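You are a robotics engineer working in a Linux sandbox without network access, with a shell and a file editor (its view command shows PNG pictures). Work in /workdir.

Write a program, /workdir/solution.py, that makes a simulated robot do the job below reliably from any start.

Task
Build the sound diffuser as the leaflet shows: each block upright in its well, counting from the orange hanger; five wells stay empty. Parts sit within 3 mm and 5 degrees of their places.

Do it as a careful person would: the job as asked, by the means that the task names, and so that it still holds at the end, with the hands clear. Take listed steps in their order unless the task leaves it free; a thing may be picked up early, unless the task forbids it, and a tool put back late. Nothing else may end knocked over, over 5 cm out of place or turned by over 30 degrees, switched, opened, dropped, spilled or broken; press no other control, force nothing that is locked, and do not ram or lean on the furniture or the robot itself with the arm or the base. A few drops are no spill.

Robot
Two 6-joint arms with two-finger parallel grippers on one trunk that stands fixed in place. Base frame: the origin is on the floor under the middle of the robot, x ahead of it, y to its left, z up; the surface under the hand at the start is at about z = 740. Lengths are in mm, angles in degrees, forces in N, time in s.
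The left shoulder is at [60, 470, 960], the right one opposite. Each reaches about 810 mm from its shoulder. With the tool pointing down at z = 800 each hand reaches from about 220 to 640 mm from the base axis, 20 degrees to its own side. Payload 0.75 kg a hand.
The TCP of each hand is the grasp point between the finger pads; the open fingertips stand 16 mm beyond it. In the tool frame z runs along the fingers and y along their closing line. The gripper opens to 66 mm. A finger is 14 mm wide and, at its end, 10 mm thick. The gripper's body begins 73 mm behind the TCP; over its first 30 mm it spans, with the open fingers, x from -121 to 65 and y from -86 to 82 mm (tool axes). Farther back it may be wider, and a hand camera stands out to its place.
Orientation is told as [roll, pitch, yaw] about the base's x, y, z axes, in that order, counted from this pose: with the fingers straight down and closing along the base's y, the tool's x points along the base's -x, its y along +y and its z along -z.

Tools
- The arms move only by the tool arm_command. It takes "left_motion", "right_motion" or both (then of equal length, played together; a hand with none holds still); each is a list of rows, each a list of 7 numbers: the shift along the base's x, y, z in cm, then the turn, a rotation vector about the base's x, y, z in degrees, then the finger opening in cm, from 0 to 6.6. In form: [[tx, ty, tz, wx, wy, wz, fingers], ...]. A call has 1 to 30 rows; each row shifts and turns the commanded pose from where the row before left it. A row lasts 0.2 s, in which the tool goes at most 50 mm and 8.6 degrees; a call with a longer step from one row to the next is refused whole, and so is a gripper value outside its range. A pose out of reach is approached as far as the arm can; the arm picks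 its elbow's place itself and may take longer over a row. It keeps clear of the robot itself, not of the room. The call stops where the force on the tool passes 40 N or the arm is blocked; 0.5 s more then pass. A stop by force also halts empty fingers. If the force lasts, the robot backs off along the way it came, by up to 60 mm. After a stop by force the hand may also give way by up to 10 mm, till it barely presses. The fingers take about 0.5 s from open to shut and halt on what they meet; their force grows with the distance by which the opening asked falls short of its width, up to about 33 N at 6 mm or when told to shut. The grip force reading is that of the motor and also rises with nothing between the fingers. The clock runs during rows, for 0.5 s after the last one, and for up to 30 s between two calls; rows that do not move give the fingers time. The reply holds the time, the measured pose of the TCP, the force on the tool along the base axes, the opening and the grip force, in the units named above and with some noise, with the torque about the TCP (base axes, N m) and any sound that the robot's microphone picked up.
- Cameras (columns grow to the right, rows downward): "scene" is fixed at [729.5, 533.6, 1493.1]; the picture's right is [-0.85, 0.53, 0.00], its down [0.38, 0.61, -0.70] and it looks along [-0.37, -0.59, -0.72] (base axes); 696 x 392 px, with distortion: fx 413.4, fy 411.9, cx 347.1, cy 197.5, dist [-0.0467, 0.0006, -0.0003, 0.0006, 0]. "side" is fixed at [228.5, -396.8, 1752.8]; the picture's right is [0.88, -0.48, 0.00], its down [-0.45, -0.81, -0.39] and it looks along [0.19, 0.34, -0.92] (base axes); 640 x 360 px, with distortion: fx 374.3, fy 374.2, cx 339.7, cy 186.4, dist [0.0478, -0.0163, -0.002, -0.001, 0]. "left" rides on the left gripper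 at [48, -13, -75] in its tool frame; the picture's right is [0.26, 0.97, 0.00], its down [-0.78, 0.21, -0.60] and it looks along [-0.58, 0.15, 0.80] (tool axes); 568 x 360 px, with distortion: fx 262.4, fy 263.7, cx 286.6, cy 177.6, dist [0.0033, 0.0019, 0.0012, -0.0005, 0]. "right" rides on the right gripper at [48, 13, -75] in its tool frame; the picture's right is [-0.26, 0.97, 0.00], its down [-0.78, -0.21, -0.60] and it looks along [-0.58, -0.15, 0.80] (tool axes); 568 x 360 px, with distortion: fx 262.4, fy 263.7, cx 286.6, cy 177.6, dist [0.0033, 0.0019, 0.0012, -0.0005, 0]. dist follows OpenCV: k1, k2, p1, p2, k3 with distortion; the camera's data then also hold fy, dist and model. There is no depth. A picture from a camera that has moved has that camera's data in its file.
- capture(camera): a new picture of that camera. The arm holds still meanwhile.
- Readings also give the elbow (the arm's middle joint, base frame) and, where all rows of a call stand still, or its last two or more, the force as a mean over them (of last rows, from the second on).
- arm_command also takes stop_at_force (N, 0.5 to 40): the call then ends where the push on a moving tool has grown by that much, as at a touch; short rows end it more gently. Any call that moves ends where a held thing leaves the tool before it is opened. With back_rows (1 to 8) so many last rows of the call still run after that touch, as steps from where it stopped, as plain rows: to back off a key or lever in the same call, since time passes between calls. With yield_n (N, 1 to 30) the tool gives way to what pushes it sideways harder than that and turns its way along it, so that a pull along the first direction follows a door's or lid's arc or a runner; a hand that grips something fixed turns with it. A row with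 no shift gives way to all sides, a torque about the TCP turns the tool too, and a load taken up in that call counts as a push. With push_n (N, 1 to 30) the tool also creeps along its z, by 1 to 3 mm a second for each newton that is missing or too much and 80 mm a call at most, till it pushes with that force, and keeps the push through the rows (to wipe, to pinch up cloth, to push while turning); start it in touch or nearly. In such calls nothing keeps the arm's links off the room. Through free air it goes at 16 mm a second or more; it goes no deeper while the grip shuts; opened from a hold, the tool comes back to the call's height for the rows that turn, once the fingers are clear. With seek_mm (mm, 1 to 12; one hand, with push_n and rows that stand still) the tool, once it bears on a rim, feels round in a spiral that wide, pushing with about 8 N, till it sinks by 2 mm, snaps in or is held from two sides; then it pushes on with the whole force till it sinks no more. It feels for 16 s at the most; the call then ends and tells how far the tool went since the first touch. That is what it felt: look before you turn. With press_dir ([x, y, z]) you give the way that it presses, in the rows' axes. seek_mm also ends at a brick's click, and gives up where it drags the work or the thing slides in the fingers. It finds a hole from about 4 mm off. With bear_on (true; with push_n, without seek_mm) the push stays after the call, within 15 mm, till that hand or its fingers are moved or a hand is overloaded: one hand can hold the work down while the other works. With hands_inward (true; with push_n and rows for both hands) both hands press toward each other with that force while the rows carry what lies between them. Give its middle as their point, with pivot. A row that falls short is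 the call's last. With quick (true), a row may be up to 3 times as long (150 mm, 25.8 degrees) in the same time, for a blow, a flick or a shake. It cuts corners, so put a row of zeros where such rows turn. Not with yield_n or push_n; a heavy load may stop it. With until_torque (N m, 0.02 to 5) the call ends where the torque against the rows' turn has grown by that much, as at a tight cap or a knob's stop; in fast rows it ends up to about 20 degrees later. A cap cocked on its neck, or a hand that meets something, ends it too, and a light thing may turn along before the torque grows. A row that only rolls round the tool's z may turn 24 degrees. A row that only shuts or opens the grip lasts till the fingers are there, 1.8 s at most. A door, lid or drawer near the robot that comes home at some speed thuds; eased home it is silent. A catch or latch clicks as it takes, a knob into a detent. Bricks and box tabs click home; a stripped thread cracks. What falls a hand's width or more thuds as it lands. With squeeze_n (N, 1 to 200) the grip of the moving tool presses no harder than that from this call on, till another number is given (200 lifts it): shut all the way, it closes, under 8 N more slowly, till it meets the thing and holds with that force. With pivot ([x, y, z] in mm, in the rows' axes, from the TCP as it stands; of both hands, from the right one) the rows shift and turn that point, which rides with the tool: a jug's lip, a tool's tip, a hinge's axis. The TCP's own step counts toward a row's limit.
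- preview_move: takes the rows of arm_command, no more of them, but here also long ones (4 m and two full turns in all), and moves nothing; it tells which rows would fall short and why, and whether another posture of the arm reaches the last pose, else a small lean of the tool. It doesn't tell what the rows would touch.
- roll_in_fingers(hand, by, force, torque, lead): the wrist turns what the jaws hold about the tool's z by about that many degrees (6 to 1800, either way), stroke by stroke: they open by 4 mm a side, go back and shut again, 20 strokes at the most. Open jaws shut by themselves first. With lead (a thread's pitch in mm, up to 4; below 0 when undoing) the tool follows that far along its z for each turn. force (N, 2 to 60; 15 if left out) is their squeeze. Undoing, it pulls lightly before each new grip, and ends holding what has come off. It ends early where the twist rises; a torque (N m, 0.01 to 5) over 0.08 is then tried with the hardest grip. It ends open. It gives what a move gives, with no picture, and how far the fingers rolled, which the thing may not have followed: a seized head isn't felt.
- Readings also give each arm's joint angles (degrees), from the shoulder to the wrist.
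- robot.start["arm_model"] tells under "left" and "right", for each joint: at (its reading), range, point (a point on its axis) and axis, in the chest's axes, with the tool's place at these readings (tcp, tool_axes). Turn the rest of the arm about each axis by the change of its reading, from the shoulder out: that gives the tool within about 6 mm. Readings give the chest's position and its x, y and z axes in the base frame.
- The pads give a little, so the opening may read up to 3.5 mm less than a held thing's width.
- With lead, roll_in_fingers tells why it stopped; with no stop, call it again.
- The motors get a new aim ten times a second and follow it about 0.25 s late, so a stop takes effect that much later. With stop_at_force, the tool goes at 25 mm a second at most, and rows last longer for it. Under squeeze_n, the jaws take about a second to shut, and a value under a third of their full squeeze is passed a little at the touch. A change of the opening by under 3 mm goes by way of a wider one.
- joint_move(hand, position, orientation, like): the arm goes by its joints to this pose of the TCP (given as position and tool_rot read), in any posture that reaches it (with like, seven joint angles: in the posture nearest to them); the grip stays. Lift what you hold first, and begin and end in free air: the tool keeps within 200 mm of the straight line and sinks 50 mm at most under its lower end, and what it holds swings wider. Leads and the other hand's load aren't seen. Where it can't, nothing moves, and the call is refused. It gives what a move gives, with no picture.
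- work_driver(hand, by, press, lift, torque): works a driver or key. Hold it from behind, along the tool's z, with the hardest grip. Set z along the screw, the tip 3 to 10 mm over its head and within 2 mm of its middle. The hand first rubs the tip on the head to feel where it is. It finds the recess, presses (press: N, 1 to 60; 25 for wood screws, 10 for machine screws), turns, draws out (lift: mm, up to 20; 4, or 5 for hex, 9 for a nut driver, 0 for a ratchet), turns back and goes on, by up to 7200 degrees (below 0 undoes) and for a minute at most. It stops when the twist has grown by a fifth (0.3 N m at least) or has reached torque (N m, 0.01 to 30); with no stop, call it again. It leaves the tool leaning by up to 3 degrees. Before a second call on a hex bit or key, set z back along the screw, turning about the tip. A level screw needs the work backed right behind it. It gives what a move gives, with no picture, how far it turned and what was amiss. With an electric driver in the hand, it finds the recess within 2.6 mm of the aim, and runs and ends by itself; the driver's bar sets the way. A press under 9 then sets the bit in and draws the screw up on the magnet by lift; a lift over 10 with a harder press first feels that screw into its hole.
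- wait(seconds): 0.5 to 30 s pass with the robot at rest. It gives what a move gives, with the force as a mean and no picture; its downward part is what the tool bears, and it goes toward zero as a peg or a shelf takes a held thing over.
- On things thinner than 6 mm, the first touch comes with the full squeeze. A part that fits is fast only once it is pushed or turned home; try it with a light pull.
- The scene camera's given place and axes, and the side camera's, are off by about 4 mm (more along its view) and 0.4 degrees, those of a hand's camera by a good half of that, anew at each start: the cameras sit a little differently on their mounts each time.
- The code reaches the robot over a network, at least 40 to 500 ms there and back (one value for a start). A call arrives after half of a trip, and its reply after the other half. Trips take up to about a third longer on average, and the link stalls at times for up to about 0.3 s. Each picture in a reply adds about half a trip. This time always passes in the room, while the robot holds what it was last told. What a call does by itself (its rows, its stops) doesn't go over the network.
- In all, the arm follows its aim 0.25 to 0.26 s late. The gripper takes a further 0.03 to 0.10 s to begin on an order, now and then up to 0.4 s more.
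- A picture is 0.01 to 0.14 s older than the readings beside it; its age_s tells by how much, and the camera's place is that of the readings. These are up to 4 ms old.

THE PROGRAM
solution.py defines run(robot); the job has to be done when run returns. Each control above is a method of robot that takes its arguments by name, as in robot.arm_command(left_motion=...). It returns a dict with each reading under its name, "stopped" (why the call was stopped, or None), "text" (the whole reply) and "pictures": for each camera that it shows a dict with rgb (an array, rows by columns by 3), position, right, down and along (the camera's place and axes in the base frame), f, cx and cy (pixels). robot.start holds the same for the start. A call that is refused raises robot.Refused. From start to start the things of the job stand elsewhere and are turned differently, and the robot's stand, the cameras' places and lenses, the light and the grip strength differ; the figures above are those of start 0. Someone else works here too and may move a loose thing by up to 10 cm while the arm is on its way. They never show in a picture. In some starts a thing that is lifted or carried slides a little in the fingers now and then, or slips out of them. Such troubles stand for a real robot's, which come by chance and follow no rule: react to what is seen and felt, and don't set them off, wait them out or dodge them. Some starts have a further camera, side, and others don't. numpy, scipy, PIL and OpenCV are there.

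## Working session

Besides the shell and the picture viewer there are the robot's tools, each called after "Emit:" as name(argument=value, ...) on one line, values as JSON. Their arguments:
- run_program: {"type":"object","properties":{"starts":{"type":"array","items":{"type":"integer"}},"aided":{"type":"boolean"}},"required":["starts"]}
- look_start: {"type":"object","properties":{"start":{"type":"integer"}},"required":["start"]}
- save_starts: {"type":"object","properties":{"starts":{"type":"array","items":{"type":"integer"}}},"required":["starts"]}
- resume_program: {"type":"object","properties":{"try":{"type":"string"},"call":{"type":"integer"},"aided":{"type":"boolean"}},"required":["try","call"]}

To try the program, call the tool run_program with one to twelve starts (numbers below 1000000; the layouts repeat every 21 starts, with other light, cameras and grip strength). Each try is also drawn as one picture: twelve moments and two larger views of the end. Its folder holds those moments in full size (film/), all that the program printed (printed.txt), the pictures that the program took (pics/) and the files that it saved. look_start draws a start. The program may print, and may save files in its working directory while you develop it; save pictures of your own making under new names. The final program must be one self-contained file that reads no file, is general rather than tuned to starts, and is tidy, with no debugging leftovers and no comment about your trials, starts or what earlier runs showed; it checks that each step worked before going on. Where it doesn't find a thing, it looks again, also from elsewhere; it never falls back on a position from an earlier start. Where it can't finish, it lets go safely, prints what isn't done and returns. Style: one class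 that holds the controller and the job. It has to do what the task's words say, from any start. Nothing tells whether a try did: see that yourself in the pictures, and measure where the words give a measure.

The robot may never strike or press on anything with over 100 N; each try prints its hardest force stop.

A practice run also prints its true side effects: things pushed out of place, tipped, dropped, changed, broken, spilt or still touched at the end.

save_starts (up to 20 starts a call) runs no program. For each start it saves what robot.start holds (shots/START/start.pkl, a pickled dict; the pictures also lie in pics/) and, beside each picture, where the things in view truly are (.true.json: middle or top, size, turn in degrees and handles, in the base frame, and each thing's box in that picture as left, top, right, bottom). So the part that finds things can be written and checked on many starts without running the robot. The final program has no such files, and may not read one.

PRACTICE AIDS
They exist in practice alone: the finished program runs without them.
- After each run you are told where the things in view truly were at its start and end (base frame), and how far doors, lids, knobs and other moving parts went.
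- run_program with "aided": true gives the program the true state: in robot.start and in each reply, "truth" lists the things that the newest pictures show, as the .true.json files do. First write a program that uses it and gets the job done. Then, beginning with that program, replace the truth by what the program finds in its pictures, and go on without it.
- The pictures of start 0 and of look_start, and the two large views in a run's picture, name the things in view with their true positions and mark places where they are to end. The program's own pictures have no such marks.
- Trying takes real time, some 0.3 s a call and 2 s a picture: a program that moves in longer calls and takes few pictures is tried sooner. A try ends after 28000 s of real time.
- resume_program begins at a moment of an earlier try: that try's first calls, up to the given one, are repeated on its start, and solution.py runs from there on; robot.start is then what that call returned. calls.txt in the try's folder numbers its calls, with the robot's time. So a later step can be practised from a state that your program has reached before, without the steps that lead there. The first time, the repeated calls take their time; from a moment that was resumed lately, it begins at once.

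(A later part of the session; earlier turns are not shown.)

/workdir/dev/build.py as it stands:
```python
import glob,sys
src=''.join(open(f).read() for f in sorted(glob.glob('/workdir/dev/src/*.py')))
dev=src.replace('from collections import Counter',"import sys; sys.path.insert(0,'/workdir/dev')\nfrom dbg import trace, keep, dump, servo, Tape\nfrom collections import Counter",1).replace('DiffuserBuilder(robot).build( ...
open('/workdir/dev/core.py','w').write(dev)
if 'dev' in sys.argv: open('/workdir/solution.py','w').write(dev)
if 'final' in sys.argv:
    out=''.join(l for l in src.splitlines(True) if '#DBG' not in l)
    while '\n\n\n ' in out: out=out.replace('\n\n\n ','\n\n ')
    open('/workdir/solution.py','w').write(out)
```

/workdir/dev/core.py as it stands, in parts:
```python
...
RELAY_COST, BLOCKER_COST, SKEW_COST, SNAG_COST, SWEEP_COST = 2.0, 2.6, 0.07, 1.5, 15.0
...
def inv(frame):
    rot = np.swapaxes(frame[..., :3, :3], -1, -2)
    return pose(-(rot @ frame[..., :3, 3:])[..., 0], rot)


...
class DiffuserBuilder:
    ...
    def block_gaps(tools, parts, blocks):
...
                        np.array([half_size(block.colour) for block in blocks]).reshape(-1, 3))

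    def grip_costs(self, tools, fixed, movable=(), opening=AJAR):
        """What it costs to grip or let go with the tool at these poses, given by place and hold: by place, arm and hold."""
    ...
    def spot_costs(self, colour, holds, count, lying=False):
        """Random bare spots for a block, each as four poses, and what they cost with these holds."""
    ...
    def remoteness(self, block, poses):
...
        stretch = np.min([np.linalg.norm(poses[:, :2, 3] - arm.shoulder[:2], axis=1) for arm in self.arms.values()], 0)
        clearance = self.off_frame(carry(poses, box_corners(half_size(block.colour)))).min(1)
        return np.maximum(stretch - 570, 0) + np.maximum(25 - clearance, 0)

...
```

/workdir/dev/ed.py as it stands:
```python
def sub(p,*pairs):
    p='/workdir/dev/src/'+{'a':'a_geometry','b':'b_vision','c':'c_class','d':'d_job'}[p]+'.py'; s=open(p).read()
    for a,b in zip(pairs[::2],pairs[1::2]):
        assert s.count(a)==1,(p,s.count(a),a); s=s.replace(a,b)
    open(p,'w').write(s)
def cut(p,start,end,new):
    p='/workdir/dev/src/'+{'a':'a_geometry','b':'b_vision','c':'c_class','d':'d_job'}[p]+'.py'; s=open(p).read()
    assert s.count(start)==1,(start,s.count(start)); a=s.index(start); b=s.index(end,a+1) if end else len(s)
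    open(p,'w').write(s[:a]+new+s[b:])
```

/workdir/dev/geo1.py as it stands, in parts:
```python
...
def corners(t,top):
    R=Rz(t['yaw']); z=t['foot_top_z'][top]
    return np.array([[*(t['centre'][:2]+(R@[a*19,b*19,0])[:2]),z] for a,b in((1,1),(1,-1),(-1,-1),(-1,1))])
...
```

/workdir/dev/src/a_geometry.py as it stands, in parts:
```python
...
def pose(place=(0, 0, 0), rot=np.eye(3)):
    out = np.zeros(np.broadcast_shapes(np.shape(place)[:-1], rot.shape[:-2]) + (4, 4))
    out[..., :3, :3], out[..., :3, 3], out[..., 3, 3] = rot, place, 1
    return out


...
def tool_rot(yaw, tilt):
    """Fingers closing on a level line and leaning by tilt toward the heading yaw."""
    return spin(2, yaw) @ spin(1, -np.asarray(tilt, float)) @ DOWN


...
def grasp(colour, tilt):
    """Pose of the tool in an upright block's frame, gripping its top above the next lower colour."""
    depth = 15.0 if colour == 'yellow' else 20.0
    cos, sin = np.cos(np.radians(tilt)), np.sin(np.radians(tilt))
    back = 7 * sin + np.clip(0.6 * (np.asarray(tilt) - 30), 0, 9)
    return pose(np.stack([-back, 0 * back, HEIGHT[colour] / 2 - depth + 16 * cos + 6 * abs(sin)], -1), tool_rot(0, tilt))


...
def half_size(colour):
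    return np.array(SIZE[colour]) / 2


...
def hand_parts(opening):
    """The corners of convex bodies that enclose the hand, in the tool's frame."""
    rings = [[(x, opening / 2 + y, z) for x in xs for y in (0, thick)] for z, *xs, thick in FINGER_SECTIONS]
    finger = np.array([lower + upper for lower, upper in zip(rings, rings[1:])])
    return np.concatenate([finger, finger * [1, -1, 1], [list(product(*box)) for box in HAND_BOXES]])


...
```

```bash
cd /workdir/dev; sed -n 261,490p src/c_class.py
```

```text
            if attempt:
                start = search_lattice(view, self.frame, 2 * doubt + np.diag([2] * 3 + [0.1] * 3), [], self.rng)
            if attempt or len(arm.sightings) < 6:
                spread = [8.0] * 3 + [4.0] * 3
            fit = fit_lattice(view, start, spread, [])
            miss = pose_twist(inv(self.frame) @ fit.pose)
            if (fit.matched > max(50, 0.75 * fit.shown) and miss @ np.linalg.solve(doubt + fit.cov, miss) < 6 ** 2
                    and frame_outline_fits(view, fit.pose, [])):
                weight = np.linalg.inv(np.linalg.cholesky(fit.cov + noise))
                arm.sightings.append((view.q, view.load, view.read, inv(view.pose) @ fit.pose, weight))
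                self.solve_errors(arm)
                return True
        return False

    def solve_errors(self, arm):
        q, load, read, seen, weight = (np.array(column) for column in zip(*arm.sightings))
        views = Record(q=q, load=load, read=read)

        def misses(errors):
            miss = pose_twist(inv(self.frame) @ self.camera(arm, errors, views) @ seen)
            return np.r_[(weight @ miss[..., None]).ravel(), errors / ERROR_SPREAD]

        best = least_squares(misses, arm.errors, x_scale=ERROR_SPREAD, loss='soft_l1' if len(q) > 3 else 'linear',
                             f_scale=2, ftol=1e-4)
        arm.errors, arm.error_cov = best.x, np.linalg.inv(best.jac.T @ best.jac)

    def calibrate(self, arm, stray):
        """Looks at the empty frame from many postures, varied by up to stray degrees; returns the views."""
        arm.errors, arm.error_cov, arm.sightings = 0 * arm.errors, np.diag(ERROR_SPREAD ** 2), []
        views = []
        for yaw, tilt, height in CALIBRATION + stray * self.rng.uniform(-1, 1, (len(CALIBRATION), 3)) * [1, 0.4, 1]:
            view = self.look_at(arm, self.frame[:3, 3], yaw * arm.side, tilt, height)
            if view is not None:
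                self.sight_frame(arm, view)
                views.append(view)
        trace('calibrated', arm.name, len(arm.sightings), len(views), arm.errors)  #DBG
        if len(arm.sightings) < 8:
            raise RuntimeError(f'the {arm.name} camera saw too little of the frame')
        for view in views:
            view.pose = self.camera(arm, arm.errors, view)
        return views

    def find_frame(self, outward):
        """The empty frame's rough pose from the fixed cameras, with the hands parked that much farther out."""
        for arm in self.arms_in_turn():
            self.park(arm, outward)
        views = [self.picture(name) for name in self.mat_colours if name not in self.arms]
        return max(map(frame_from_above, views), key=lambda match: match[0])[1]

    def set_up(self):
        """Finds the frame, calibrates both arms on it and surveys the table; a second time, from other postures."""
        stray = 0 if self.frame is None else self.rng.uniform(5, 15)
        self.frame = self.find_frame(10 * stray)
        views = [self.calibrate(arm, stray) for arm in self.arms.values()]
        if abs(pose_twist(inv(self.frame) @ self.find_frame(10 * stray))).max() > 12:
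            raise RuntimeError('the frame was moved while the arms were calibrated on it')
        ways = self.frame @ SYMMETRIES[:4]
        hangers = carry(ways, FRAME_PARTS['orange'] + box_corners((4, 13, 0)) + [0, 0, 11])
        scores = np.minimum(*(orangeness(own, hangers) for own in views))
        trace('frame', self.frame[:3, 3], heading(self.frame), [100 * orangeness(own, hangers) for own in views])  #DBG
        if scores.max() < 0.15:
            raise RuntimeError("the hands' cameras do not both show the hanger")
        self.frame = ways[scores.argmax()]
        self.survey(sum(views, []))

    def put_frame(self, frame):
        """Takes a new pose of the frame, and of the blocks in it."""
        for block in self.placed():
            block.pose = frame @ inv(self.frame) @ block.pose
        self.frame = frame

    def track_frame(self, view, search):
        """Follows the loose frame, which a touch may shift, in a hand's picture; tells if it showed clearly."""
        before = self.frame
        if search:
            self.put_frame(search_lattice(view, before, np.diag([50, 50, 0.1, 0.01, 0.01, 10]) ** 2, self.placed(), self.rng))
        fit = fit_lattice(view, self.frame, (3, 3, 0.01, 0.001, 0.001, 1.5), self.blocks)
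        self.put_frame(fit.pose)
        trace('  frame', pose_twist(inv(before) @ fit.pose)[[0, 1, 5]], fit.matched, fit.shown, np.sqrt(np.diag(fit.cov))[[0, 1, 5]])  #DBG
        if (fit.matched > max(25, 0.6 * fit.shown) and fit.cov[0, 0] + fit.cov[1, 1] < 0.7 ** 2
                and frame_outline_fits(view, self.frame, self.blocks)):
            return True
        self.put_frame(before)
        return False

    def locate_frame(self, arm):
        """Looks at the frame from one posture after another until it is found."""
        for attempt, (yaw, tilt, across) in enumerate(GLANCES):
            view = self.look_at(arm, self.frame[:3, 3], yaw * arm.side, tilt, 930 if attempt < 2 else 1020, across * arm.side)
            if view is not None:
                if arm.held is not None:
                    self.check_grip(arm, view)
                if self.track_frame(view, search=False) or self.track_frame(view, search=True):
                    return
        raise RuntimeError('the frame is not to be seen')

    def placed(self):
        return [block for block in self.blocks if block.well is not None]

    def loose(self):
        return [block for block in self.blocks if block.well is None and not block.stuck]

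    def fixed(self):
        return [block for block in self.blocks if block.well is not None or block.stuck]

    def others(self, block):
        return [other for other in self.blocks if other is not block]

    def frame_parts(self):
        return [Record(colour=colour, pose=self.frame @ pose(centre)) for colour, centre in FRAME_PARTS.items()]

    def around(self, block=None):
        """The bodies that may hide a block."""
        return self.others(block) + self.frame_parts()

    def well_of(self, colour, seen):
        """The well of its colour in which a block with this pose is seated, or None."""
        local = inv(self.frame) @ seen
        for well in WELLS[colour]:
            if abs(local - in_well(well, colour))[:3, 3].max() < 4 and abs(local[2, 2]) > np.cos(np.radians(7)):
                return well
        return None

    def off_frame(self, points):
        """How far outside the frame's walls these points are."""
        return abs((points - self.frame[:3, 3]) @ self.frame[:3, :2]).max(-1) - half_size('white')[0]

    def look_round(self):
        """Pictures of the whole table from both hands, from other postures each time."""
        views, stray = [], 0 if self.mat is None else 30
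        for arm in self.arms_in_turn():
            for ahead, aside, yaw, tilt in SURVEY + stray * self.rng.uniform(-1, 1, (len(SURVEY), 4)) * [1, 1, 0.6, 0.2]:
                target = np.array([self.frame[0, 3] + ahead, self.frame[1, 3] / 2 - arm.side * aside, TABLE])
                views.append(self.look_at(arm, target, yaw * arm.side, tilt, 1030))
        return [view for view in views if view is not None]

    def survey(self, views):
        """Finds the loose blocks anew, and looks again while some are missing."""
        self.blocks = self.placed()
        for _ in range(3):
            views = views + self.look_round()
            self.map_table(views)
            self.find_blocks(views)
            self.map_room(views)
            trace('survey', [sum(block.colour == colour for block in self.blocks) for colour in HEIGHT])  #DBG
            dump('survey', (self, views))  #DBG
            if not any(map(self.missing, HEIGHT)):
                return
            views = []

    def missing(self, colour):
        return len(WELLS[colour]) - sum(block.colour == colour for block in self.blocks)

    def map_table(self, views):
        """Maps where the mat is bare, and the slope of the leaflet and whatever else stands on it behind the frame."""
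        bare = sum(sample(view.labels, project(view, GRID), HIDDEN) == MAT for view in views) >= 2
        self.mat = bare if self.mat is None else bare | self.mat
        behind = (GRID[..., 0] > self.frame[0, 3] + 170) & (self.mat.sum(0) > 20)
        covered = cv2.morphologyEx(np.uint8(behind & ~self.mat), cv2.MORPH_OPEN, disc(36))
        self.ground = TABLE + covered * np.minimum(1.6 * CELL * np.cumsum(covered, 0), 280)

    def ground_labels(self, view, points):
        """The labels that a picture shows at points of the table, where the blocks and the frame do not hide them."""
        cover = np.zeros(view.labels.shape, np.uint8)
        for body in self.around():
            paint(cover, view, corners_of(body), 1)
        labels = np.where(cv2.dilate(cover, np.ones((7, 7), np.uint8)), np.uint8(HIDDEN), view.labels)
        return sample(labels, project(view, points), HIDDEN)

    def map_room(self, views):
        """Maps how far each place of the mat is from its border and from things that are no part of the job."""
        labels = np.array([self.ground_labels(view, GRID) for view in views])
        self.votes = 0.3 * self.votes + (labels == MAT).sum(0) - 1.5 * ((labels != MAT) & (labels != HIDDEN)).sum(0)
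        taken = self.off_frame(GRID) < 24
        for block in self.blocks:
            taken |= np.linalg.norm(GRID[..., :2] - block.pose[:2, 3], axis=2) < 34
        self.votes[taken] = np.maximum(self.votes[taken], 1)
        self.room = CELL * cv2.distanceTransform(np.uint8(self.votes > 0), cv2.DIST_L2, 5)

    def find_blocks(self, views):
        """Finds the missing blocks: first those that stand on the table, then any that have fallen."""
        hull = cv2.fillConvexPoly(np.zeros(self.mat.shape, np.uint8), cv2.convexHull(cv2.findNonZero(np.uint8(self.mat))), 1)
        free = (cv2.dilate(hull, disc(16)) > 0) & (self.off_frame(GRID) > 0)
        self.accept(views, [find_standing(views, colour, place, self.around()) for colour, height in HEIGHT.items() if self.missing(colour)
                            for place in likely_places(views, colour, (5, height / 2, height - 4), free, 8)])
        for colour in filter(self.missing, HEIGHT):
            rest = [Record(**{**vars(view), 'labels': view.labels.copy()}) for view in views]
            for view, block in product(rest, self.blocks):
                if block.colour == colour:
                    paint(view.labels, view, corners_of(block), HIDDEN)
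            places = list(likely_places(rest, colour, (8, 28), free, 5))
            for top in {RIM, *(RIM - DEPTH + HEIGHT[block.colour] for block in self.placed())}:
                places += likely_places(rest, colour, (top - TABLE + 6, top - TABLE + 17), self.off_frame(GRID) < 25, 3)
            self.accept(views, [find_fallen(rest, colour, place, self.around(), self.rng) for place in places])

    def accept(self, views, candidates):
        """Takes up those of the candidate blocks that the pictures bear out, the best first."""
        for block in sorted(candidates, key=lambda block: 3 * block.votes[1] - block.votes[0]):
            block = fitted(block.colour, block.pose, block.spread, nearest_views(views, block.pose[:3, 3]), self.around())
            core = carry(block.pose, box_corners(half_size(block.colour) - 10))
            apart = all((abs(carry(inv(other.pose), core)) > half_size(other.colour)).any(1).all() for other in self.blocks)
            trace('  found', block.colour, block.pose[:3, 3], block.pose[2, :3], np.int32(block.votes), apart)  #DBG
            if apart and block.votes[0] > 100 + 3 * block.votes[1] and self.missing(block.colour):
                block.well = self.well_of(block.colour, block.pose)
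                self.blocks.append(block)

    def check_room(self, view, place):
        """Checks that nothing new has come to the table round a place."""
        labels = self.ground_labels(view, GRID[(self.room > 10) & (np.linalg.norm(GRID[..., :2] - place[:2], axis=2) < 130)])
        trace('  strangers', np.isin(labels, list(LABEL.values())).sum(), (labels == OTHER).sum(), (labels == MAT).sum())  #DBG
        if ((labels != MAT) & (labels != HIDDEN)).sum() > 80:
            raise RuntimeError('something on the table has been moved')

    def inspect(self):
        """Looks into the frame from above and notes which wells hold their blocks, the tall ones first."""
        self.locate_frame(self.arms_in_turn()[0])
        views = [self.look_at(arm, self.frame[:3, 3] + (ahead, -arm.side * aside, 0), yaw * arm.side, tilt, 970)
                 for arm in self.arms_in_turn() for ahead, aside, yaw, tilt in INSPECTION]
        views = [view for view in views if view is not None]
        dump('inspect', (self, views))  #DBG
        for colour in reversed(HEIGHT):
            for well in WELLS[colour]:
                rest = [block for block in self.placed() if block.well != well]
                block = Record(colour=colour, well=well, pose=self.frame @ in_well(well, colour), spread=SEATED, stuck=False)
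                fit = fit_block(block, SEATED, views, rest + self.frame_parts(), (4,))
                trace('  inspect', colour, well, pose_twist(inv(block.pose) @ fit.pose), fit.matched, fit.shown, '%.2f' % fit.coloured, 'WAS' * (len(rest) < len(self.placed())), 'IS' * int(fit.sure and self.well_of(colour, fit.pose) == well))  #DBG
                if fit.shown > 30:
                    self.blocks = rest + [block] * bool(fit.sure and self.well_of(colour, fit.pose) == well)
```

```bash
cd /workdir/dev; sed -n 1,250p src/d_job.py
```

```text
    # ----------------------------------------------------------------------------------------------- planning

    def open_wells(self, colour):
        filled = [block.well for block in self.placed()]
        return [well for well in WELLS[colour] if well not in filled]

    @staticmethod
    def block_gaps(tools, parts, blocks):
        return box_gaps(tools, parts, np.array([block.pose for block in blocks]).reshape(-1, 4, 4),
                        np.array([half_size(block.colour) for block in blocks]).reshape(-1, 3))

    def grip_costs(self, tools, fixed, movable=(), opening=AJAR):
        """What it costs to grip or let go with the tool at these poses, given by place and hold: by place, arm and hold."""
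        costs = np.stack([np.maximum(self.strain(arm, tools), self.strain(arm, raised(tools, 90))) for arm in self.arms.values()], 1)
        able = np.isfinite(costs).any(1)
        tools, fixed = tools[able], [*fixed, *self.frame_parts(), Record(colour='grey', pose=pose(STAND))]
        hand = hand_parts(opening)
        points = carry(tools, hand.reshape(-1, 3))
        least = np.c_[(points[..., 2] - on_map(self.ground, points)).min(1), self.block_gaps(tools, hand, fixed)].min(1)
        gaps, tilt = self.block_gaps(tools, hand, movable), -np.arcsin(np.clip(tools[:, 2, 0], -1, 1))
        crowding = np.zeros(able.shape)
        crowding[able] = (np.where(least > 2.5, 0.3 * np.exp(-abs(least) / 6), np.inf)
                          + np.where(gaps > 3, 0.3 * np.exp(-abs(gaps) / 6), BLOCKER_COST).sum(1)
                          + BLOCKER_COST * ((points[..., 2] < TABLE + 14) & (on_map(self.room, points) < 12)).any(1)
                          + np.where(tilt < 0, 1.5, 0.4) * tilt ** 2)
        return costs + crowding[:, None]

    def pick_costs(self, block, fixed, holds=None):
        """The poses that a block can be made to take between the fingers, with the finger openings and costs."""
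        holds = grasp(block.colour, TILTS) if holds is None else holds
        movable = [other for other in self.others(block) if not any(other is body for body in fixed)]
        ways = np.array([way for way in block.pose @ SYMMETRIES if abs(way[2, 1]) < 0.75 and (way @ holds)[:, 2, 2].min() <= 0])
        pivots = carry(ways, holds[:, :3, 3] * [0, 0, 1])
        pick = Record(block=block, holds=holds, movable=movable, poses=[], openings=[], costs=[])
        for skew in SKEWS if self.off_frame(block.pose[:3, 3]) > 0 else SKEWS[:1]:
            deeper = pose(np.outer(ways[:, 2, 2], (0.3 * abs(skew), 0, 0)))
            turned = pose(pivots, spin(2, skew)) @ pose(-pivots) @ (ways @ deeper)[:, None]
            tools, opening = turned @ holds, min(AJAR + abs(skew) / 2, OPEN)
            astride = self.block_gaps(tools.reshape(-1, 4, 4), hand_parts(opening), [block]).reshape(len(ways), -1) > 3
            turning = np.where(astride, SKEW_COST * abs(skew) * np.where(tools[..., 2, 2] < -0.72, 10, 1), np.inf)
            pick.poses += list(turned)
            pick.openings += [opening] * len(ways)
            pick.costs += list(self.grip_costs(tools, fixed, movable, opening) + turning[:, None])
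        pick.costs = np.array(pick.costs)
        return pick

    def well_costs(self, well, colour, fixed, movable=()):
        """What it costs to fill a well, by quarter turn, leading corner, arm and tilt."""
        holds, quarters = grasp(colour, TILTS), np.arange(4)[:, None]
        upright = self.grip_costs(self.frame @ in_well(well, colour, quarters) @ holds, fixed, movable)
        stands = {block.well: HEIGHT[block.colour] - DEPTH for block in fixed}
        costs = np.stack([upright, upright], 1)
        for hand, arm in enumerate(self.arms.values()):
            for index, corner in enumerate(self.leading_corners(arm)):
                tools = self.frame @ in_well(well, colour, quarters, corner, 0, 0, LEAN) @ holds
                brushed = sum((stands.get(tuple(well - step), 0) / 70) ** 3 for step in np.diag(corner))
                costs[:, index, hand] += 0.5 * self.strain(arm, tools) + brushed + SNAG_COST * self.snags[well, arm.name, tuple(corner)]
        return costs

    def leading_corners(self, arm):
        """The two corners of a well toward which the arm can slide a block by turning its waist alone."""
        x, y, _ = carry(inv(self.frame), [arm.shoulder])[0]
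        return np.sign([(y, -x), (-y, x)]).astype(int)

    def next_well(self, colour):
        """The well that the other blocks of its colour would hinder most."""
        wells = self.open_wells(colour)

        def cost_as_last(well):
            fixed = [Record(colour=colour, well=other, pose=self.frame @ in_well(other, colour)) for other in wells if other != well]
            return self.well_costs(well, colour, self.placed() + fixed).min()

        while len(wells) > 1:
            wells.remove(min(wells, key=cost_as_last))
        return wells[0]

    def spot_costs(self, colour, holds, count, lying=False):
        """Random bare spots for a block, each as four poses, and what they cost with these holds."""
        rest = spin(1, 90.0 * lying)
        extent = abs(rest) @ half_size(colour)
        radius = np.hypot(*extent[:2])
        places = GRID[(self.room > radius + 15) & (self.off_frame(GRID) > radius + 7) & (self.ground < TABLE + 1)
                      & (abs(GRID[..., 1]) < 450) & (GRID[..., 0] < self.frame[0, 3] + 130)] + [0, 0, extent[2]]
        for block in self.blocks:
            away = np.linalg.norm(places[:, :2] - block.pose[:2, 3], axis=1)
            places = places[away > radius + 12 + np.linalg.norm((corners_of(block) - block.pose[:3, 3])[:, :2], axis=1).max()]
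        if not len(places):
            raise RuntimeError('the table has no bare spot')
        central = np.exp(-abs(places[:, 1]) / 130)
        places = self.rng.choice(places, count, p=central / central.sum())
        poses = pose(places[:, None], spin(2, self.rng.uniform(0, 90, (count, 1)) + 90 * np.arange(4)) @ rest)
        return poses, self.grip_costs(poses.reshape(-1, 1, 4, 4) @ holds, self.blocks).reshape(count, 4, len(SIDE), -1)

    def cheapest(self, picks, onward):
        """The best first move, given what it costs to go on from each arm and hold."""
        pick = min(picks, key=lambda pick: (pick.costs + onward).min())
        way, hand, hold = np.unravel_index((pick.costs + onward).argmin(), pick.costs.shape)
        return Record(block=pick.block, start=pick.poses[way][hold], opening=pick.openings[way], arm=list(self.arms.values())[hand],
                      hold=pick.holds[hold], grip=(hand, hold), cost=(pick.costs + onward).min(), movable=pick.movable, well=None)

    def plan_move(self):
        """The next move: of a block that lies awkwardly, or else toward a well of the first colour that is left."""
        awkward = [block for block in self.loose() if block.spread == FALLEN]
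        if awkward:
            return self.aside(max(awkward, key=lambda block: block.pose[2, 3]), [])
        colour = min((block.colour for block in self.loose()), key=HEIGHT.get)
        move = self.toward_well(colour, self.next_well(colour))
        if np.isinf(move.cost):
            return self.aside(move.block, [])
        if move.well is not None:
            fixed, filled = self.fixed(), Record(colour=colour, pose=move.end)
            for block in self.loose():
                if block is not move.block and self.off_frame(block.pose[:3, 3]) < 180:
                    if self.pick_costs(block, fixed + [filled]).costs.min() > self.pick_costs(block, fixed).costs.min() + 1.5:
                        ahead = self.aside(block, [move])
                        return ahead if np.isfinite(ahead.cost) else self.unblocked(move, [])
        return self.unblocked(move, [])

    def toward_well(self, colour, well):
        """The best move toward filling a well: straight into it, or to a spot on the way."""
        picks = [self.pick_costs(block, self.fixed()) for block in self.loose() if block.colour == colour]
        entries = self.well_costs(well, colour, self.fixed(), self.loose())
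        walled_in = np.isinf(entries.min())
        if walled_in:
            entries = self.well_costs(well, colour, [], self.blocks)
        if np.isinf(entries.min()):
            raise RuntimeError(f'no arm reaches a well for {colour}')
        move = self.cheapest(picks, entries.min((0, 1)))
        quarter, corner = np.unravel_index(entries[(..., *move.grip)].argmin(), (4, 2))
        move.well, move.quarter, move.corner = well, quarter, self.leading_corners(move.arm)[corner]
        move.end = self.frame @ in_well(well, colour, quarter)
        if walled_in:
            move.movable = self.others(move.block)
        for count, bearable in ((120, RELAY_COST), (400, 2.2 * RELAY_COST), (2000, 6 * RELAY_COST)):
            if move.cost > bearable:
                spots, costs = self.spot_costs(colour, grasp(colour, TILTS), count)
                onward = entries.min((0, 1))
                for _ in range(2):
                    relays = costs + RELAY_COST + (costs + onward).min((1, 2, 3), keepdims=True)
                    onward = np.minimum(onward, relays.min((0, 1)))
                relay = self.cheapest(picks, relays.min((0, 1)))
                if relay.cost < move.cost:
                    move = relay
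                    move.end = spots.reshape(-1, 4, 4)[relays[(..., *move.grip)].argmin()]
        return move

    def unblocked(self, move, waiting):
        """The move itself or, if another block is in its way, the move that takes that block aside."""
        gaps = self.block_gaps(np.array([move.start, move.end]) @ move.hold, hand_parts(move.opening), move.movable).min(0)
        return self.aside(move.movable[gaps.argmin()], waiting + [move]) if np.isfinite(move.cost) and (gaps <= 3).any() else move

    def aside(self, block, waiting):
        """A move of a block to a spot where it hinders none of the waiting moves.

        Where it cannot be stood up, it is carried as it lies, or else swept; where the frame's blocks bar all that, some come out.
        """
        kept = [other for other in self.others(block) if other.stuck] + [move.block for move in waiting]
        for fixed in ([other for other in self.others(block) if other.well is not None] + kept, kept):
            move = self.to_spot(self.pick_costs(block, fixed), waiting, lying=False)
            if move.cost > 3 * RELAY_COST:
                holds, risks = lying_grasps(block.colour)
                best = np.argsort(self.pick_costs(block, fixed, holds).costs.min((0, 1)) + risks)[:12]
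                pick = self.pick_costs(block, fixed, holds[best])
                pick.costs += risks[best] + 2 * RELAY_COST
                move = min(move, self.to_spot(pick, waiting, lying=True), key=lambda move: move.cost)
            if move.cost > SWEEP_COST and self.off_frame(block.pose[:3, 3]) > 0 and block.pose[2, 3] < TABLE + 30:
                move = min([move, *self.sweeps(block, fixed, pick.movable)], key=lambda move: move.cost)
            if np.isfinite(move.cost):
                break
            block.spread = FALLEN if block.well is None else block.spread
        return self.unblocked(move, waiting)

    def remoteness(self, block, poses):
        """How far a block at these poses is from lying within easy reach and clear of the frame."""
        stretch = np.min([np.linalg.norm(poses[:, :2, 3] - arm.shoulder[:2], axis=1) for arm in self.arms.values()], 0)
        clearance = self.off_frame(carry(poses, box_corners(half_size(block.colour)))).min(1)
        return np.maximum(stretch - 570, 0) + np.maximum(25 - clearance, 0)

    def sweeps(self, block, fixed, movable):
        """Moves in which the shut fingertips push a block over the table to where it is easier to grip."""
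        yaw, tilt, behind, depth = np.array(list(product(range(-90, 91, 15), (0, 30, 42, 52, 60, 68), range(10, 50, 6), (12, 22)))).T
        corners, outline = corners_of(block), box_corners(half_size(block.colour))
        for way in spin(2, np.arange(0, 360, 20))[:, :, 0]:
            path = pose(np.outer(np.arange(0, 101, 10), way)) @ block.pose
            gaps = self.block_gaps(path, outline[None], self.around(block)).min(1)
            room = on_map(self.room, carry(path, outline)).min(1)
            free = np.logical_and.accumulate((gaps >= min(gaps[0], 8) - 1) & (room >= min(room[0], 12)))
            gains = np.where(free, -self.remoteness(block, path) + self.remoteness(block, path[:1]), 0)
            if gains.max() > 10:
                face = (half_size(block.colour) / (abs(way @ block.pose[:3, :3]) + 1e-9)).min()
                tips = np.c_[block.pose[:2, 3] - np.outer(face + behind, way[:2]), corners[:, 2].max() - depth]
                holds = inv(block.pose) @ pose(tips, tool_rot(yaw, tilt)) @ pose((0, 0, -16))
                clear = self.block_gaps(block.pose @ holds, hand_parts(0), [block])[:, 0]
                holds = holds[(clear > 3) & (clear < 8)]
                costs = self.grip_costs(path[[0, gains.argmax() // 2, gains.argmax()], None] @ holds, fixed, movable, 0).max(0)
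                hand, hold = np.unravel_index(costs.argmin(), costs.shape)
                yield Record(block=block, start=block.pose, end=path[gains.argmax()], opening=0.0, arm=list(self.arms.values())[hand],
                             hold=holds[hold], cost=SWEEP_COST + costs.min() - gains.max() / 25, movable=movable, well=None)

    def to_spot(self, pick, waiting, lying):
        """The best move to a spot that is out of the way, and from which a block that is laid down can be stood up."""
        colour = pick.block.colour
        tools = np.reshape([end @ move.hold for move in waiting for end in (move.start, move.end)], (-1, 4, 4))
        spots, costs = self.spot_costs(colour, pick.holds, 300, lying)
        spots, costs = spots.reshape(-1, 4, 4), costs.reshape(-1, *costs.shape[2:])
        hinders = (box_gaps(tools, hand_parts(AJAR), spots, np.tile(half_size(colour), (len(spots), 1))) < 15).any(0)
        onward = np.where(hinders, np.inf, np.exp(-self.off_frame(spots[:, :3, 3]) / 80))
        if lying:
            onward += self.grip_costs(spots[:, None] @ grasp(colour, np.array([-40, -30, 45, 55])), self.blocks).min((1, 2))
        costs += onward[:, None, None]
        move = self.cheapest([pick], costs.min(0))
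        move.end = spots[costs[(..., *move.grip)].argmin()]
        return move

    # ----------------------------------------------------------------------------------------------- handling

    def confirm(self, arm, block, spread):
        """Checks in a close picture that a block is where it should be; returns its pose."""
        views = [self.picture(arm.name)]
        fit = max((fit_block(block, spread, views, self.around(block), reaches) for reaches in ((12, 6, 3), ())),
                  key=lambda fit: fit.sure + fit.matched / (fit.shown + 3))
        shift = pose_twist(inv(block.pose) @ fit.pose)
        trace('  confirm', shift, fit.matched, fit.shown, '%.2f' % fit.coloured)  #DBG
        if not fit.sure or abs(shift).max() > 15:
            raise RuntimeError(f'a {block.colour} block is not where it should be')
        return fit.pose

    def firm_hold(self, move):
        """The planned hold or, on the way to the table, a deeper one if there is room and reach for it."""
        depths = np.arange(0, 7 if move.well is None and move.end[2, 2] > 0.5 else 1, 2)
        holds = move.hold @ pose(np.outer(depths, (0, 0, 1)))
        costs = self.grip_costs(np.array([[move.start], [move.end]]) @ holds, self.others(move.block), opening=move.opening)
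        trace('  hold', depths[(costs[:, move.grip[0]].sum(0) - 0.12 * depths).argmin()], 10 * costs[:, move.grip[0]].sum(0))  #DBG
        return holds[(costs[:, move.grip[0]].sum(0) - 0.12 * depths).argmin()]

    def pick(self, move):
        """Grips a block and finds how it lies in the hand."""
        arm, block, hold = move.arm, move.block, self.firm_hold(move)
        squared = inv(block.pose) @ move.start
        arm.opening = move.opening
        self.travel(arm, self.above(arm, move.start @ hold))
        self.check_room(self.picture(arm.name), move.start[:3, 3])
        self.glide(arm, raised(move.start @ hold, 34), step=15)
        block.pose = self.confirm(arm, block, block.spread) @ squared
        self.settle(arm, block.pose @ hold, (0, 0, 0), 2.0, step=6, tries=4)
        miss = (self.tool(arm) - block.pose @ hold)[:3, 3]
        if np.linalg.norm(miss) > 4:
            raise RuntimeError(f'the fingers did not get down beside the {block.colour} block')
        if miss[2] > 1.5:
```

```bash
cd /workdir/dev; sed -n 251,490p src/d_job.py; cat fg.py; cat plansim.py
```

```text
            self.shift(arm, (0, 0, -miss[2]))
        self.set_fingers(arm, SHUT)
        if not self.holds(arm):
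            raise RuntimeError(f'the fingers did not close on the {block.colour} block')
        view = self.picture(arm.name)
        lies = pose_twist(inv(hold @ inv(view.tool) @ block.pose))
        block.pose = block.pose @ twist_pose(lies * [0, 1, 0, 1, 0, 1])
        fit = fit_held(block, GRIPPED, view, self.around(block), self.rng)
        trace('  gripped', arm.gap, 'lies', lies, 'fit', pose_twist(inv(block.pose) @ fit.pose), fit.matched, fit.shown)  #DBG
        arm.held, arm.grip, block.well = block, inv(view.tool) @ fit.pose, None

    @staticmethod
    def holds(arm):
        return abs(arm.gap - WIDTH + 1) < 2.5

    def check_grip(self, arm, view):
        """Checks that the block is still in the hand, and follows it if it has slid; tells if it has."""
        block = arm.held
        if not self.holds(arm):
            raise RuntimeError(f'the {block.colour} block has slipped out of the fingers')
        fit = fit_held(block, HELD, view, self.around(block), self.rng)
        trace('  grip', pose_twist(inv(block.pose) @ fit.pose), fit.matched, fit.shown, '%.2f' % fit.coloured, fit.attempt, 'slide %.1f' % fit.slide, 'SLID' * int(fit.sure and fit.slide > 2), 'UNSURE' * int(not fit.sure))  #DBG
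        if fit.sure:
            block.pose, arm.grip = fit.pose, inv(view.tool) @ fit.pose
        return fit.sure and fit.slide > 2

    def release(self, arm, rest, spread):
        """Lets go of a block that should come to rest at this pose; returns the pose that it is seen to have."""
        block, arm.held = arm.held, None
        self.set_fingers(arm, AJAR)
        block.pose, block.spread = rest, spread
        self.glide(arm, raised(self.tool(arm), 34), step=8)
        return self.confirm(arm, block, spread)

    def set_down(self, arm, spot):
        """Puts the held block on the table."""
        block = arm.held
        self.travel(arm, self.above(arm, spot @ inv(arm.grip)))
        view = self.picture(arm.name)
        self.check_grip(arm, view)
        self.check_room(view, spot[:3, 3])
        for _ in range(3):
            self.settle(arm, raised(spot @ inv(arm.grip), 10), arm.grip[:3, 3], 2.5, step=12, tries=2)
            if not self.check_grip(arm, self.picture(arm.name)):
                break
        for _ in range(3):
            height = corners_of(block)[:, 2].min() - TABLE
            if height > 0.5 and arm.force[2] < 9:
                self.shift(arm, (0, 0, -height - 1.5))
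                trace('  set down', pose_twist(inv(spot) @ block.pose), 'F', arm.force)  #DBG
        block.pose = self.release(arm, spot, STANDING if spot[2, 2] > 0.5 else FALLEN)

    def sweep(self, move):
        """Pushes a block over the table with the shut fingertips, and looks where it has got to."""
        arm, block, start = move.arm, move.block, move.start @ move.hold
        arm.opening = AJAR
        self.travel(arm, self.above(arm, start))
        self.check_room(self.picture(arm.name), move.start[:3, 3])
        self.confirm(arm, block, block.spread)
        self.set_fingers(arm, move.opening)
        self.glide(arm, raised(start, 34), step=15)
        self.settle(arm, start, (0, 0, 0), 2.5, step=6, tries=3)
        self.glide(arm, move.end @ move.hold, step=5, learn=0)
        trace('  swept', (self.tool(arm) - move.end @ move.hold)[:3, 3], 'F', arm.force)  #DBG
        self.glide(arm, self.above(arm, self.tool(arm)), learn=0)
        self.set_fingers(arm, AJAR)
        self.survey([])

    def insert(self, move):
        """Brings the held block down over its well, works it in and lets go; tries again from above where it hangs."""
        arm, block = move.arm, move.block
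        beside = max((HEIGHT[other.colour] - DEPTH for other in self.placed() if abs(np.subtract(other.well, move.well)).max() == 1),
                     default=10)
        for attempt in range(10):
            if attempt % 2 == 0:
                self.locate_frame(arm)
                self.travel(arm, self.above(arm, self.entry(move, 0, 0, 0)))
            for _ in range(4):
                self.settle(arm, self.entry(move, 0, -beside - 12, 0), arm.grip[:3, 3], 2.0, step=12, tries=3)
                if not self.check_grip(arm, self.picture(arm.name)):
                    break
            if self.descend(move, beside) and self.dip(move) and self.work_in(move):
                block.well = move.well
                seen = self.release(arm, self.frame @ in_well(move.well, block.colour, move.quarter), SEATED)
                if self.well_of(block.colour, seen) is None:
                    raise RuntimeError(f'the {block.colour} block is not seated')
                return
            self.glide(arm, self.entry(move, 0, min(self.tip(move)[1] - 5, -14), 0), learn=0)
        self.snags[move.well, arm.name, tuple(move.corner)] += 1
        raise RuntimeError(f'the {block.colour} block did not go into its well')

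    def entry(self, move, back, depth, lean):
        """The tool's pose for a pose of the held block at its well."""
        return self.frame @ in_well(move.well, move.block.colour, move.quarter, move.corner, back, depth, lean) @ inv(move.arm.grip)

    def tip(self, move):
        """How far back from its place the held block's leading corner is, along both walls, and how deep under the rim."""
        seat = in_well(move.well, move.block.colour, move.quarter)
        place = seat[:3, 3] + np.r_[move.corner, -1] * half_size(move.block.colour)
        now = carry(inv(self.frame) @ move.block.pose @ inv(seat), [place])[0]
        return (place - now)[:2] * move.corner, -now[2]

    def state(self, move, tag):  #DBG
        trace('  ', tag, 'back', self.tip(move)[0], 'depth %.1f' % self.tip(move)[1], 'rot', pose_twist(move.block.pose @ inv(self.frame @ in_well(move.well, move.block.colour, move.quarter)))[3:], 'F', move.arm.force)  #DBG

    def descend(self, move, beside):
        """Takes the held block down between its neighbours, which stand that high; tells if it met nothing."""
        for height in (beside - 20, 14) if beside > 50 else (14,):
            self.glide(move.arm, self.entry(move, 0, -height, 0), learn=0.15)
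            self.state(move, 'low')  #DBG
            if -self.tip(move)[1] > height + 6 and move.arm.force[2] > 7:
                return False
        return True

    def slide_way(self, move):
        """The ways along both walls toward the well's leading corner, and how a turn of the waist divides between them."""
        ahead = self.frame[:3, :2] * move.corner
        return ahead, abs(spin(2, move.arm.q[0] + 90)[:, 0] @ ahead)

    def dip(self, move):
        """Leans the block and dips its leading corner into the well; tells if it is in."""
        arm, (ahead, shares) = move.arm, self.slide_way(move)
        aim = SET_BACK + 2 * (shares - 0.7)
        self.glide(arm, self.entry(move, aim + 2 * shares, -14, LEAN), self.entry(move, aim + 0.5 * shares, -8, LEAN), step=4)
        self.state(move, 'hover')  #DBG
        for _ in range(6):
            back, depth = self.tip(move)
            if abs(back - aim).max() > 1.0 and depth < -1 and arm.force[2] < 9:
                self.shift(arm, np.clip(ahead @ (back - aim), -2.5, 2.5) + (0, 0, max((depth + 2) / 3, -1.5)))
                self.state(move, 'aim')  #DBG
        turned = pose_twist(self.tool(arm) @ inv(self.entry(move, 0, 0, LEAN)))[3:]
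        if abs(self.tip(move)[0] - aim).max() > 1.6 or (abs(turned) > [1.6, 1.6, 0.9]).any():
            return False
        for _ in range(4):
            depth = self.tip(move)[1]
            if depth < DIP - 0.6 and arm.force[2] < 7:
                self.shift(arm, (0, 0, depth - DIP))
                self.state(move, 'dip')  #DBG
        return self.tip(move)[1] > DIP - 1.5

    def work_in(self, move):
        """Slides the dipped corner into the well's corner, then lowers and rights the block; tells if it is in."""
        arm, (ahead, shares) = move.arm, self.slide_way(move)
        back = self.tip(move)[0]
        self.wriggle(arm, ahead @ shares * (back @ shares + 5) - (0, 0, 1), 1.3 * ahead @ (back - back @ shares * shares))
        self.state(move, 'slide')  #DBG
        for _ in range(3):
            back, depth = self.tip(move)
            if 1 < depth < DEPTH - 4.2 and abs(back).max() < 4 and arm.force[2] < 9:
                self.wriggle(arm, ahead @ shares + (0, 0, max(depth - DEPTH + 2, -5)), ahead @ np.clip(back - 1, 0, 2))
                self.state(move, 'down')  #DBG
        if self.tip(move)[1] < DEPTH - 5:
            return False
        self.glide(arm, self.entry(move, 0, DEPTH - 1, 0.5), learn=0)
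        self.state(move, 'upright')  #DBG
        return self.tip(move)[1] > DEPTH - 5.5

    # ------------------------------------------------------------------------------------------------ the job

    def fill(self):
        """Fills the wells colour by colour, with all blocks that can be had."""
        for _ in range(MOVES):
            if not self.loose():
                return
            move = self.plan_move()
            if np.isinf(move.cost):
                print(f'No arm can move the {move.block.colour} block at {move.block.pose[:2, 3].round()}.')
                trace('STUCK', move.block.colour, move.block.pose[:3, 3])  #DBG
                move.block.stuck = True
                continue
            trace('MOVE', move.block.colour, move.arm.name, 'tilt', np.degrees(np.arcsin(move.hold[0, 2])).round(1), 'open', move.opening, 'from', move.start[:2, 3].round(), round(heading(move.start)), 'to', (move.well, move.corner) if move.well else move.end[:2, 3].round(), round(heading(move.end)), 'cost %.1f' % move.cost, 'up %.1f>%.1f' % (move.start[2, 2], move.end[2, 2]))  #DBG
            if move.opening == 0:
                self.sweep(move)
            elif move.well is None:
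                self.pick(move)
                self.set_down(move.arm, move.end)
            else:
                self.pick(move)
                self.insert(move)
        raise RuntimeError('the moves make no progress')

    def any_spot(self, arm, hand):
        """A spot for the block that an arm holds, upright if its grip allows."""
        for lying in (False, True):
            spots, costs = self.spot_costs(arm.held.colour, inv(arm.grip)[None], 400, lying)
            if np.isfinite(costs[:, :, hand].min()):
                return spots.reshape(-1, 4, 4)[costs[:, :, hand].argmin()]
        raise RuntimeError(f'there is no spot for the {arm.held.colour} block')

    def free_hands(self):
        """Draws the hands back after a trouble, and puts a block that is still held on the table."""
        for hand, arm in enumerate(self.arms.values()):
            if arm.command is not None and not arm.parked:
                self.set_fingers(arm, SHUT if arm.held is not None else max(arm.opening, AJAR + 6))
                if arm.held is not None and not self.holds(arm):
                    self.blocks, arm.held, arm.opening = self.others(arm.held), None, AJAR
                self.glide(arm, raised(self.above(arm, self.tool(arm)), 10), learn=0)
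                self.park(arm)
            if arm.held is not None:
                self.set_down(arm, self.any_spot(arm, hand))

    def build(self):
        """Does the job; after a trouble it looks at everything anew and goes on from there."""
        done, passes = False, 0
        for _ in range(ROUNDS):
            try:
                self.free_hands()
                if self.mat is None:
                    self.set_up()
                else:
                    self.inspect()
                    self.survey([])
                self.fill()
                self.inspect()
                done, passes = not any(map(self.open_wells, HEIGHT)), passes + 1
            except (RuntimeError, self.robot.Refused) as trouble:
                print(f'Trouble: {trouble}.')
                trace('TROUBLE', trouble)  #DBG
            if done or passes == PASSES:
                break
        self.finish()
        if done:
            print('The diffuser is complete.')
        else:
            print('Not done: these wells (row, column) are not filled:', {colour: self.open_wells(colour) for colour in HEIGHT})

    def finish(self):
        """Leaves both hands empty and clear of the table."""
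        for _ in range(3):
            try:
                self.free_hands()
                for arm in self.arms.values():
                    self.park(arm)
                return
            except (RuntimeError, self.robot.Refused) as trouble:
                print(f'Trouble: {trouble}.')


def run(robot):
    DiffuserBuilder(robot).build()
from plansim import *
import dbg; dbg.S['quiet']=True
N=Counter()
for run,kind,i,s in pickle.load(open(f'/tmp/bad{sys.argv[1]}.pkl','rb')):
    b=builder(pickle.loads(s)); k=b.blocks[i]; p=k.pose; off=b.off_frame(corners_of(k)).min()
    if off<10 and p[0,3]<560: continue
    out,t=simulate(b,until=lambda:k.stuck or k.well is not None or (k.pose is not p and k.pose[2,2]>.5))
    N[k.stuck]+=1
    print(run,k.colour,kind,p[:3,3].round(),p[:2,2],'off %.0f'%off,' '.join(out[:6]),len(out),'%.0fs'%t,flush=True)
print(N)
from dv import *
from dbg import undump
import core
def builder(d):
    b=DiffuserBuilder.__new__(DiffuserBuilder); b.__dict__.update(d)
    for k in b.blocks: k.stuck=getattr(k,'stuck',False)
    return b
def simulate(b,verbose=False,until=None):
    t0=time.process_time(); n=0; out=[]
    while b.loose() and n<60:
        if until and until(): break
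        try: m=b.plan_move()
        except RuntimeError as e: out.append('FAIL '+str(e)); break
        if np.isinf(m.cost): m.block.stuck=True; out.append('STUCK'); continue
        n+=1; T=m.start@m.hold
        out.append('%s%s%s>%s(%.1f)'%(m.block.colour[:3],'*'*(m.block.well is not None),'' if m.opening==54 else '~%d'%m.opening,'S' if m.opening==0 else 'W' if m.well else 'T' if m.end[2,2]>.5 else 'L',m.cost))
        if verbose: print(out[-1],m.arm.name,'tilt %.0f'%-np.degrees(np.arcsin(T[2,0])),m.start[:2,3].round(),m.well or m.end[:2,3].round())
        m.block.pose=m.end; m.block.well=m.well; m.block.spread=STANDING if m.end[2,2]>.5 else FALLEN
    return out,time.process_time()-t0
```

```bash
cd /workdir/dev; cat > e1.py <<'E'
from ed import *
cut('d','            gains = np.where(free, -self.remoteness','    def to_spot','''            gains = np.where(free, -self.remoteness(block, path) + self.remoteness(block, path[:1]), 0)
            face = (half_size(block.colour) / (abs(way @ block.pose[:3, :3]) + 1e-9)).min()
            tips = np.c_[block.pose[:2, 3] - np.outer(face + behind, way[:2]), corners[:, 2].max() - depth]
            holds = inv(block.pose) @ pose(tips, tool_rot(yaw, tilt)) @ pose((0, 0, -16))
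            holds = holds[abs(self.block_gaps(block.pose @ holds, hand_parts(0), [block])[:, 0] - 5.5) < 2.5]
            if gains.max() > 8 and len(holds):
                costs = np.maximum.accumulate(self.grip_costs(path[:, None] @ holds, fixed, movable, 0))
                costs += np.where(gains > 8, SWEEP_COST - gains / 25, np.inf)[:, None, None]
                end, hand, hold = np.unravel_index(costs.argmin(), costs.shape)
                yield Record(block=block, start=block.pose, end=path[end], opening=0.0, arm=list(self.arms.values())[hand],
                             hold=holds[hold], cost=costs.min(), movable=movable, well=None)

''')
sub('d','''            onward += self.grip_costs(spots[:, None] @ grasp(colour, np.array([-40, -30, 45, 55])), self.blocks).min((1, 2))
''','''            holds = grasp(colour, np.array([-40, -30, 45, 55]))
            upright = self.spot_costs(colour, holds, 300)[1].min((0, 1))
            onward += (self.grip_costs(spots[:, None] @ holds, self.blocks) + upright).min((1, 2))
''')
E
python e1.py; python build.py; (timeout 560 python fg.py 0 > /tmp/fg0.txt 2>&1 &  timeout 560 python fg.py 1 > /tmp/fg1.txt 2>&1; wait); cut -c1-190 /tmp/fg0.txt /tmp/fg1.txt
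```

```text
22 yellow free [716. 298. 759.] [ 0.04 -1.  ] off 151 yel~0>S(14.4) yel~64>T(3.0) 2 8s
22 yellow free [714. 257. 759.] [0.2  0.98] off 115 yel~0>S(13.7) yel~0>S(12.2) yel>T(2.0) 3 11s
22 red free [ 616. -119.  759.] [ 0.99 -0.17] off 15 red>T(2.1) 1 3s
22 black free [702.  38. 759.] [0.86 0.52] off 70 STUCK 1 9s
22 black free [ 740. -301.  759.] [ 0.52 -0.85] off 164 STUCK 1 9s
24 yellow free [324. -13. 759.] [0.96 0.27] off 16 yel>L(6.3) yel>T(1.2) 2 7s
24 yellow free [671.  96. 759.] [0.51 0.86] off 74 yel~0>S(15.1) STUCK 2 12s
24 red free [ 710. -172.  759.] [ 0.54 -0.84] off 106 STUCK 1 11s
24 red free [ 709. -119.  759.] [ 0.73 -0.68] off 103 STUCK 1 10s
24 red free [656. -32. 759.] [-0.71  0.7 ] off 50 STUCK 1 8s
24 blue free [841. 213. 759.] [0.91 0.41] off 224 STUCK 1 7s
26 yellow free [378.  26. 759.] [ 1.   -0.03] off 22 yel>L(9.0) yel>T(2.2) 2 7s
26 yellow free [326. -52. 759.] [0.04 1.  ] off 15 yel>L(9.5) yel>L(6.1) yel>T(1.6) 3 13s
26 black free [ 736. -191.  759.] [ 0.96 -0.27] off 105 bla~59>T(8.9) 1 4s
26 yellow free [652. -61. 755.] [0. 0.] off 56 yel~66>W(3.2) 1 3s
26 yellow free [ 663. -113.  759.] [ 0.23 -0.97] off 66 yel~0>S(14.9) STUCK 2 13s
26 red free [ 736. -478.  759.] [ 0.11 -0.99] off 220 STUCK 1 10s
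26 blue free [605.  76. 759.] [-0.85 -0.53] off 54 blu~0>S(14.8) bla>T(0.5) blu~59>T(2.4) 3 13s
26 blue free [649.  13. 759.] [-0.49 -0.87] off 38 red*>T(0.4) blu*>T(0.8) blu~59>L(12.9) blu>T(1.8) 4 25s
26 blue free [283. -27. 759.] [-0.86  0.51] off 34 blu>L(6.0) blu>T(1.4) 2 5s
28 yellow free [317. -79. 759.] [0.87 0.49] off 20 STUCK 1 8s
28 yellow free [303. -97. 759.] [-0.53 -0.85] off 32 yel~64>L(21.2) yel>T(1.6) 2 6s
28 yellow free [613.  78. 759.] [0.73 0.68] off 42 yel~0>S(14.2) yel~0>S(12.5) blu>T(0.2) yel~64>T(2.8) 4 11s
28 black free [ 723. -460.  759.] [ 0.13 -0.99] off 225 bla~0>S(14.1) bla~0>S(13.1) bla>T(1.2) 3 9s
29 red free [658.  60. 759.] [-0.4  -0.92] off 48 STUCK 1 9s
29 red free [645.  91. 759.] [-0.86 -0.51] off 31 STUCK 1 9s
29 blue free [654.   1. 759.] [-0.59  0.8 ] off 34 blu*>T(0.3) STUCK 2 21s
32 yellow free [676.  47. 759.] [0.98 0.18] off 81 STUCK 1 10s
32 yellow free [703.  40. 759.] [0.14 0.99] off 105 STUCK 1 9s
32 yellow free [320.  21. 759.] [-0.49  0.87] off 19 yel>L(6.2) yel>T(1.6) 2 8s
32 yellow free [324.  -7. 759.] [0.05 1.  ] off 20 yel>L(9.1) yel>T(1.6) 2 8s
32 red free [ 644. -163.  759.] [-0.55  0.84] off 36 red~0>S(14.6) red~0>S(14.2) red>T(0.3) red~0>S(14.8) bla>T(0.2) red~64>T(3.1) 6 30s
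23 yellow free [425.  88. 759.] [-0.72  0.69] off 89 yel>L(5.8) yel>T(0.7) yel>T(1.7) 3 16s
23 yellow free [659.  13. 759.] [-0.06 -1.  ] off 69 STUCK 1 5s
23 yellow free [675.  33. 759.] [ 0.85 -0.53] off 82 blu>T(1.2) yel~59>L(10.6) yel>T(1.6) 3 8s
23 blue touch [ 620. -104.  759.] [-0.85  0.52] off 5 blu*>T(0.8) blu*>T(0.1) red*>T(0.5) blu~64>L(11.0) blu>T(1.1) 5 31s
23 blue free [ 667. -121.  759.] [ 0.36 -0.93] off 63 bla>T(0.3) blu~0>S(15.0) blu*>T(0.6) red*>T(0.6) blu*>T(0.3) yel*>T(0.9) 8 53s
23 black lean [ 610. -199.  774.] [-0.39  0.87] off -1 bla~66>T(6.3) 1 4s
25 yellow free [322.  36. 759.] [-0.67 -0.74] off 13 yel>L(7.0) yel>T(4.7) 2 8s
25 red free [317.  -2. 759.] [-0.55  0.84] off 11 red>L(6.1) red>T(1.2) 2 10s
25 red free [300. -10. 759.] [-0.84  0.54] off 26 red>T(4.6) 1 4s
25 red free [305. -11. 759.] [-1.   -0.04] off 25 red>T(1.9) 1 4s
25 blue free [732. 128. 759.] [1.   0.03] off 118 blu*>T(0.3) blu~64>T(5.3) 2 16s
25 blue free [672.  88. 780.] [0. 0.] off 78 blu~66>W(3.1) 1 2s
25 black free [ 365. -154.  759.] [0.87 0.5 ] off 20 bla>L(5.8) bla>T(1.3) 2 8s
27 red free [625.  -4. 759.] [-0.47  0.88] off 20 STUCK 1 9s
27 yellow free [701. 106. 759.] [0.74 0.67] off 102 STUCK 1 8s
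27 blue touch [308.  -2. 759.] [-0.04 -1.  ] off 32 bla>T(0.0) blu>T(1.9) 2 7s
30 blue touch [322. -20. 759.] [-0.13 -0.99] off 19 bla>T(0.1) blu>L(6.4) blu>T(1.1) 3 14s
30 yellow free [617.  52. 759.] [-0.91 -0.41] off 32 yel~66>L(28.2) yel~59>T(2.5) 2 5s
30 yellow free [649. 128. 759.] [0.72 0.69] off 75 yel~0>S(14.6) blu>T(0.7) yel~64>T(5.5) 3 12s
30 red free [ 581. -207.  759.] [0.91 0.41] off 16 bla>T(0.6) red~0>S(14.5) bla>T(0.2) red>L(5.8) red>T(1.2) 5 25s
30 blue free [326.  93. 759.] [-0.8  0.6] off 24 blu>L(5.3) blu>T(1.1) 2 9s
30 black free [655. -42. 759.] [-0.49 -0.87] off 34 bla*>T(0.2) blu*>T(0.4) red*>T(0.5) bla>L(9.7) bla>T(1.2) 5 52s
30 black free [679. -40. 759.] [-0.53 -0.85] off 56 bla*>T(0.2) bla~59>L(11.1) bla>T(1.1) 3 20s
31 yellow free [ 675. -184.  759.] [ 0.76 -0.65] off 78 red>T(1.1) yel~0>S(14.6) yel~0>S(14.3) bla>T(0.1) yel>L(8.0) yel>T(1.6) 6 44s
31 red touch [ 603. -202.  759.] [0.95 0.31] off 1 red>L(6.3) red>T(1.5) 2 9s
31 blue free [777. 180. 759.] [ 0.42 -0.91] off 185 STUCK 1 11s
34 yellow free [566. 316. 759.] [ 0.97 -0.24] off 67 STUCK 1 13s
34 red free [309.  65. 759.] [-0.56 -0.83] off 20 red>L(5.9) red>T(1.5) 2 11s
34 red free [ 653. -154.  759.] [-0.17  0.99] off 137 red~0>S(13.3) bla>T(0.0) red>T(1.3) 3 12s
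34 blue free [725. 246. 759.] [0.25 0.97] off 121 blu~0>S(14.9) bla>T(0.9) blu~0>S(14.5) blu~66>T(21.6) 4 25s
34 black free [687.  68. 759.] [ 0.67 -0.74] off 63 blu*>T(0.1) bla*>T(0.4) bla>L(7.8) bla>T(1.2) 4 28s
34 black free [701. 135. 759.] [-0.29  0.96] off 93 bla~66>T(21.6) 1 4s
36 red free [ 796. -284.  759.] [-0.19  0.98] off 199 STUCK 1 9s
38 blue free [574. 156. 759.] [-0.96 -0.27] off 4 blu>L(6.1) blu>T(1.2) 2 10s
```

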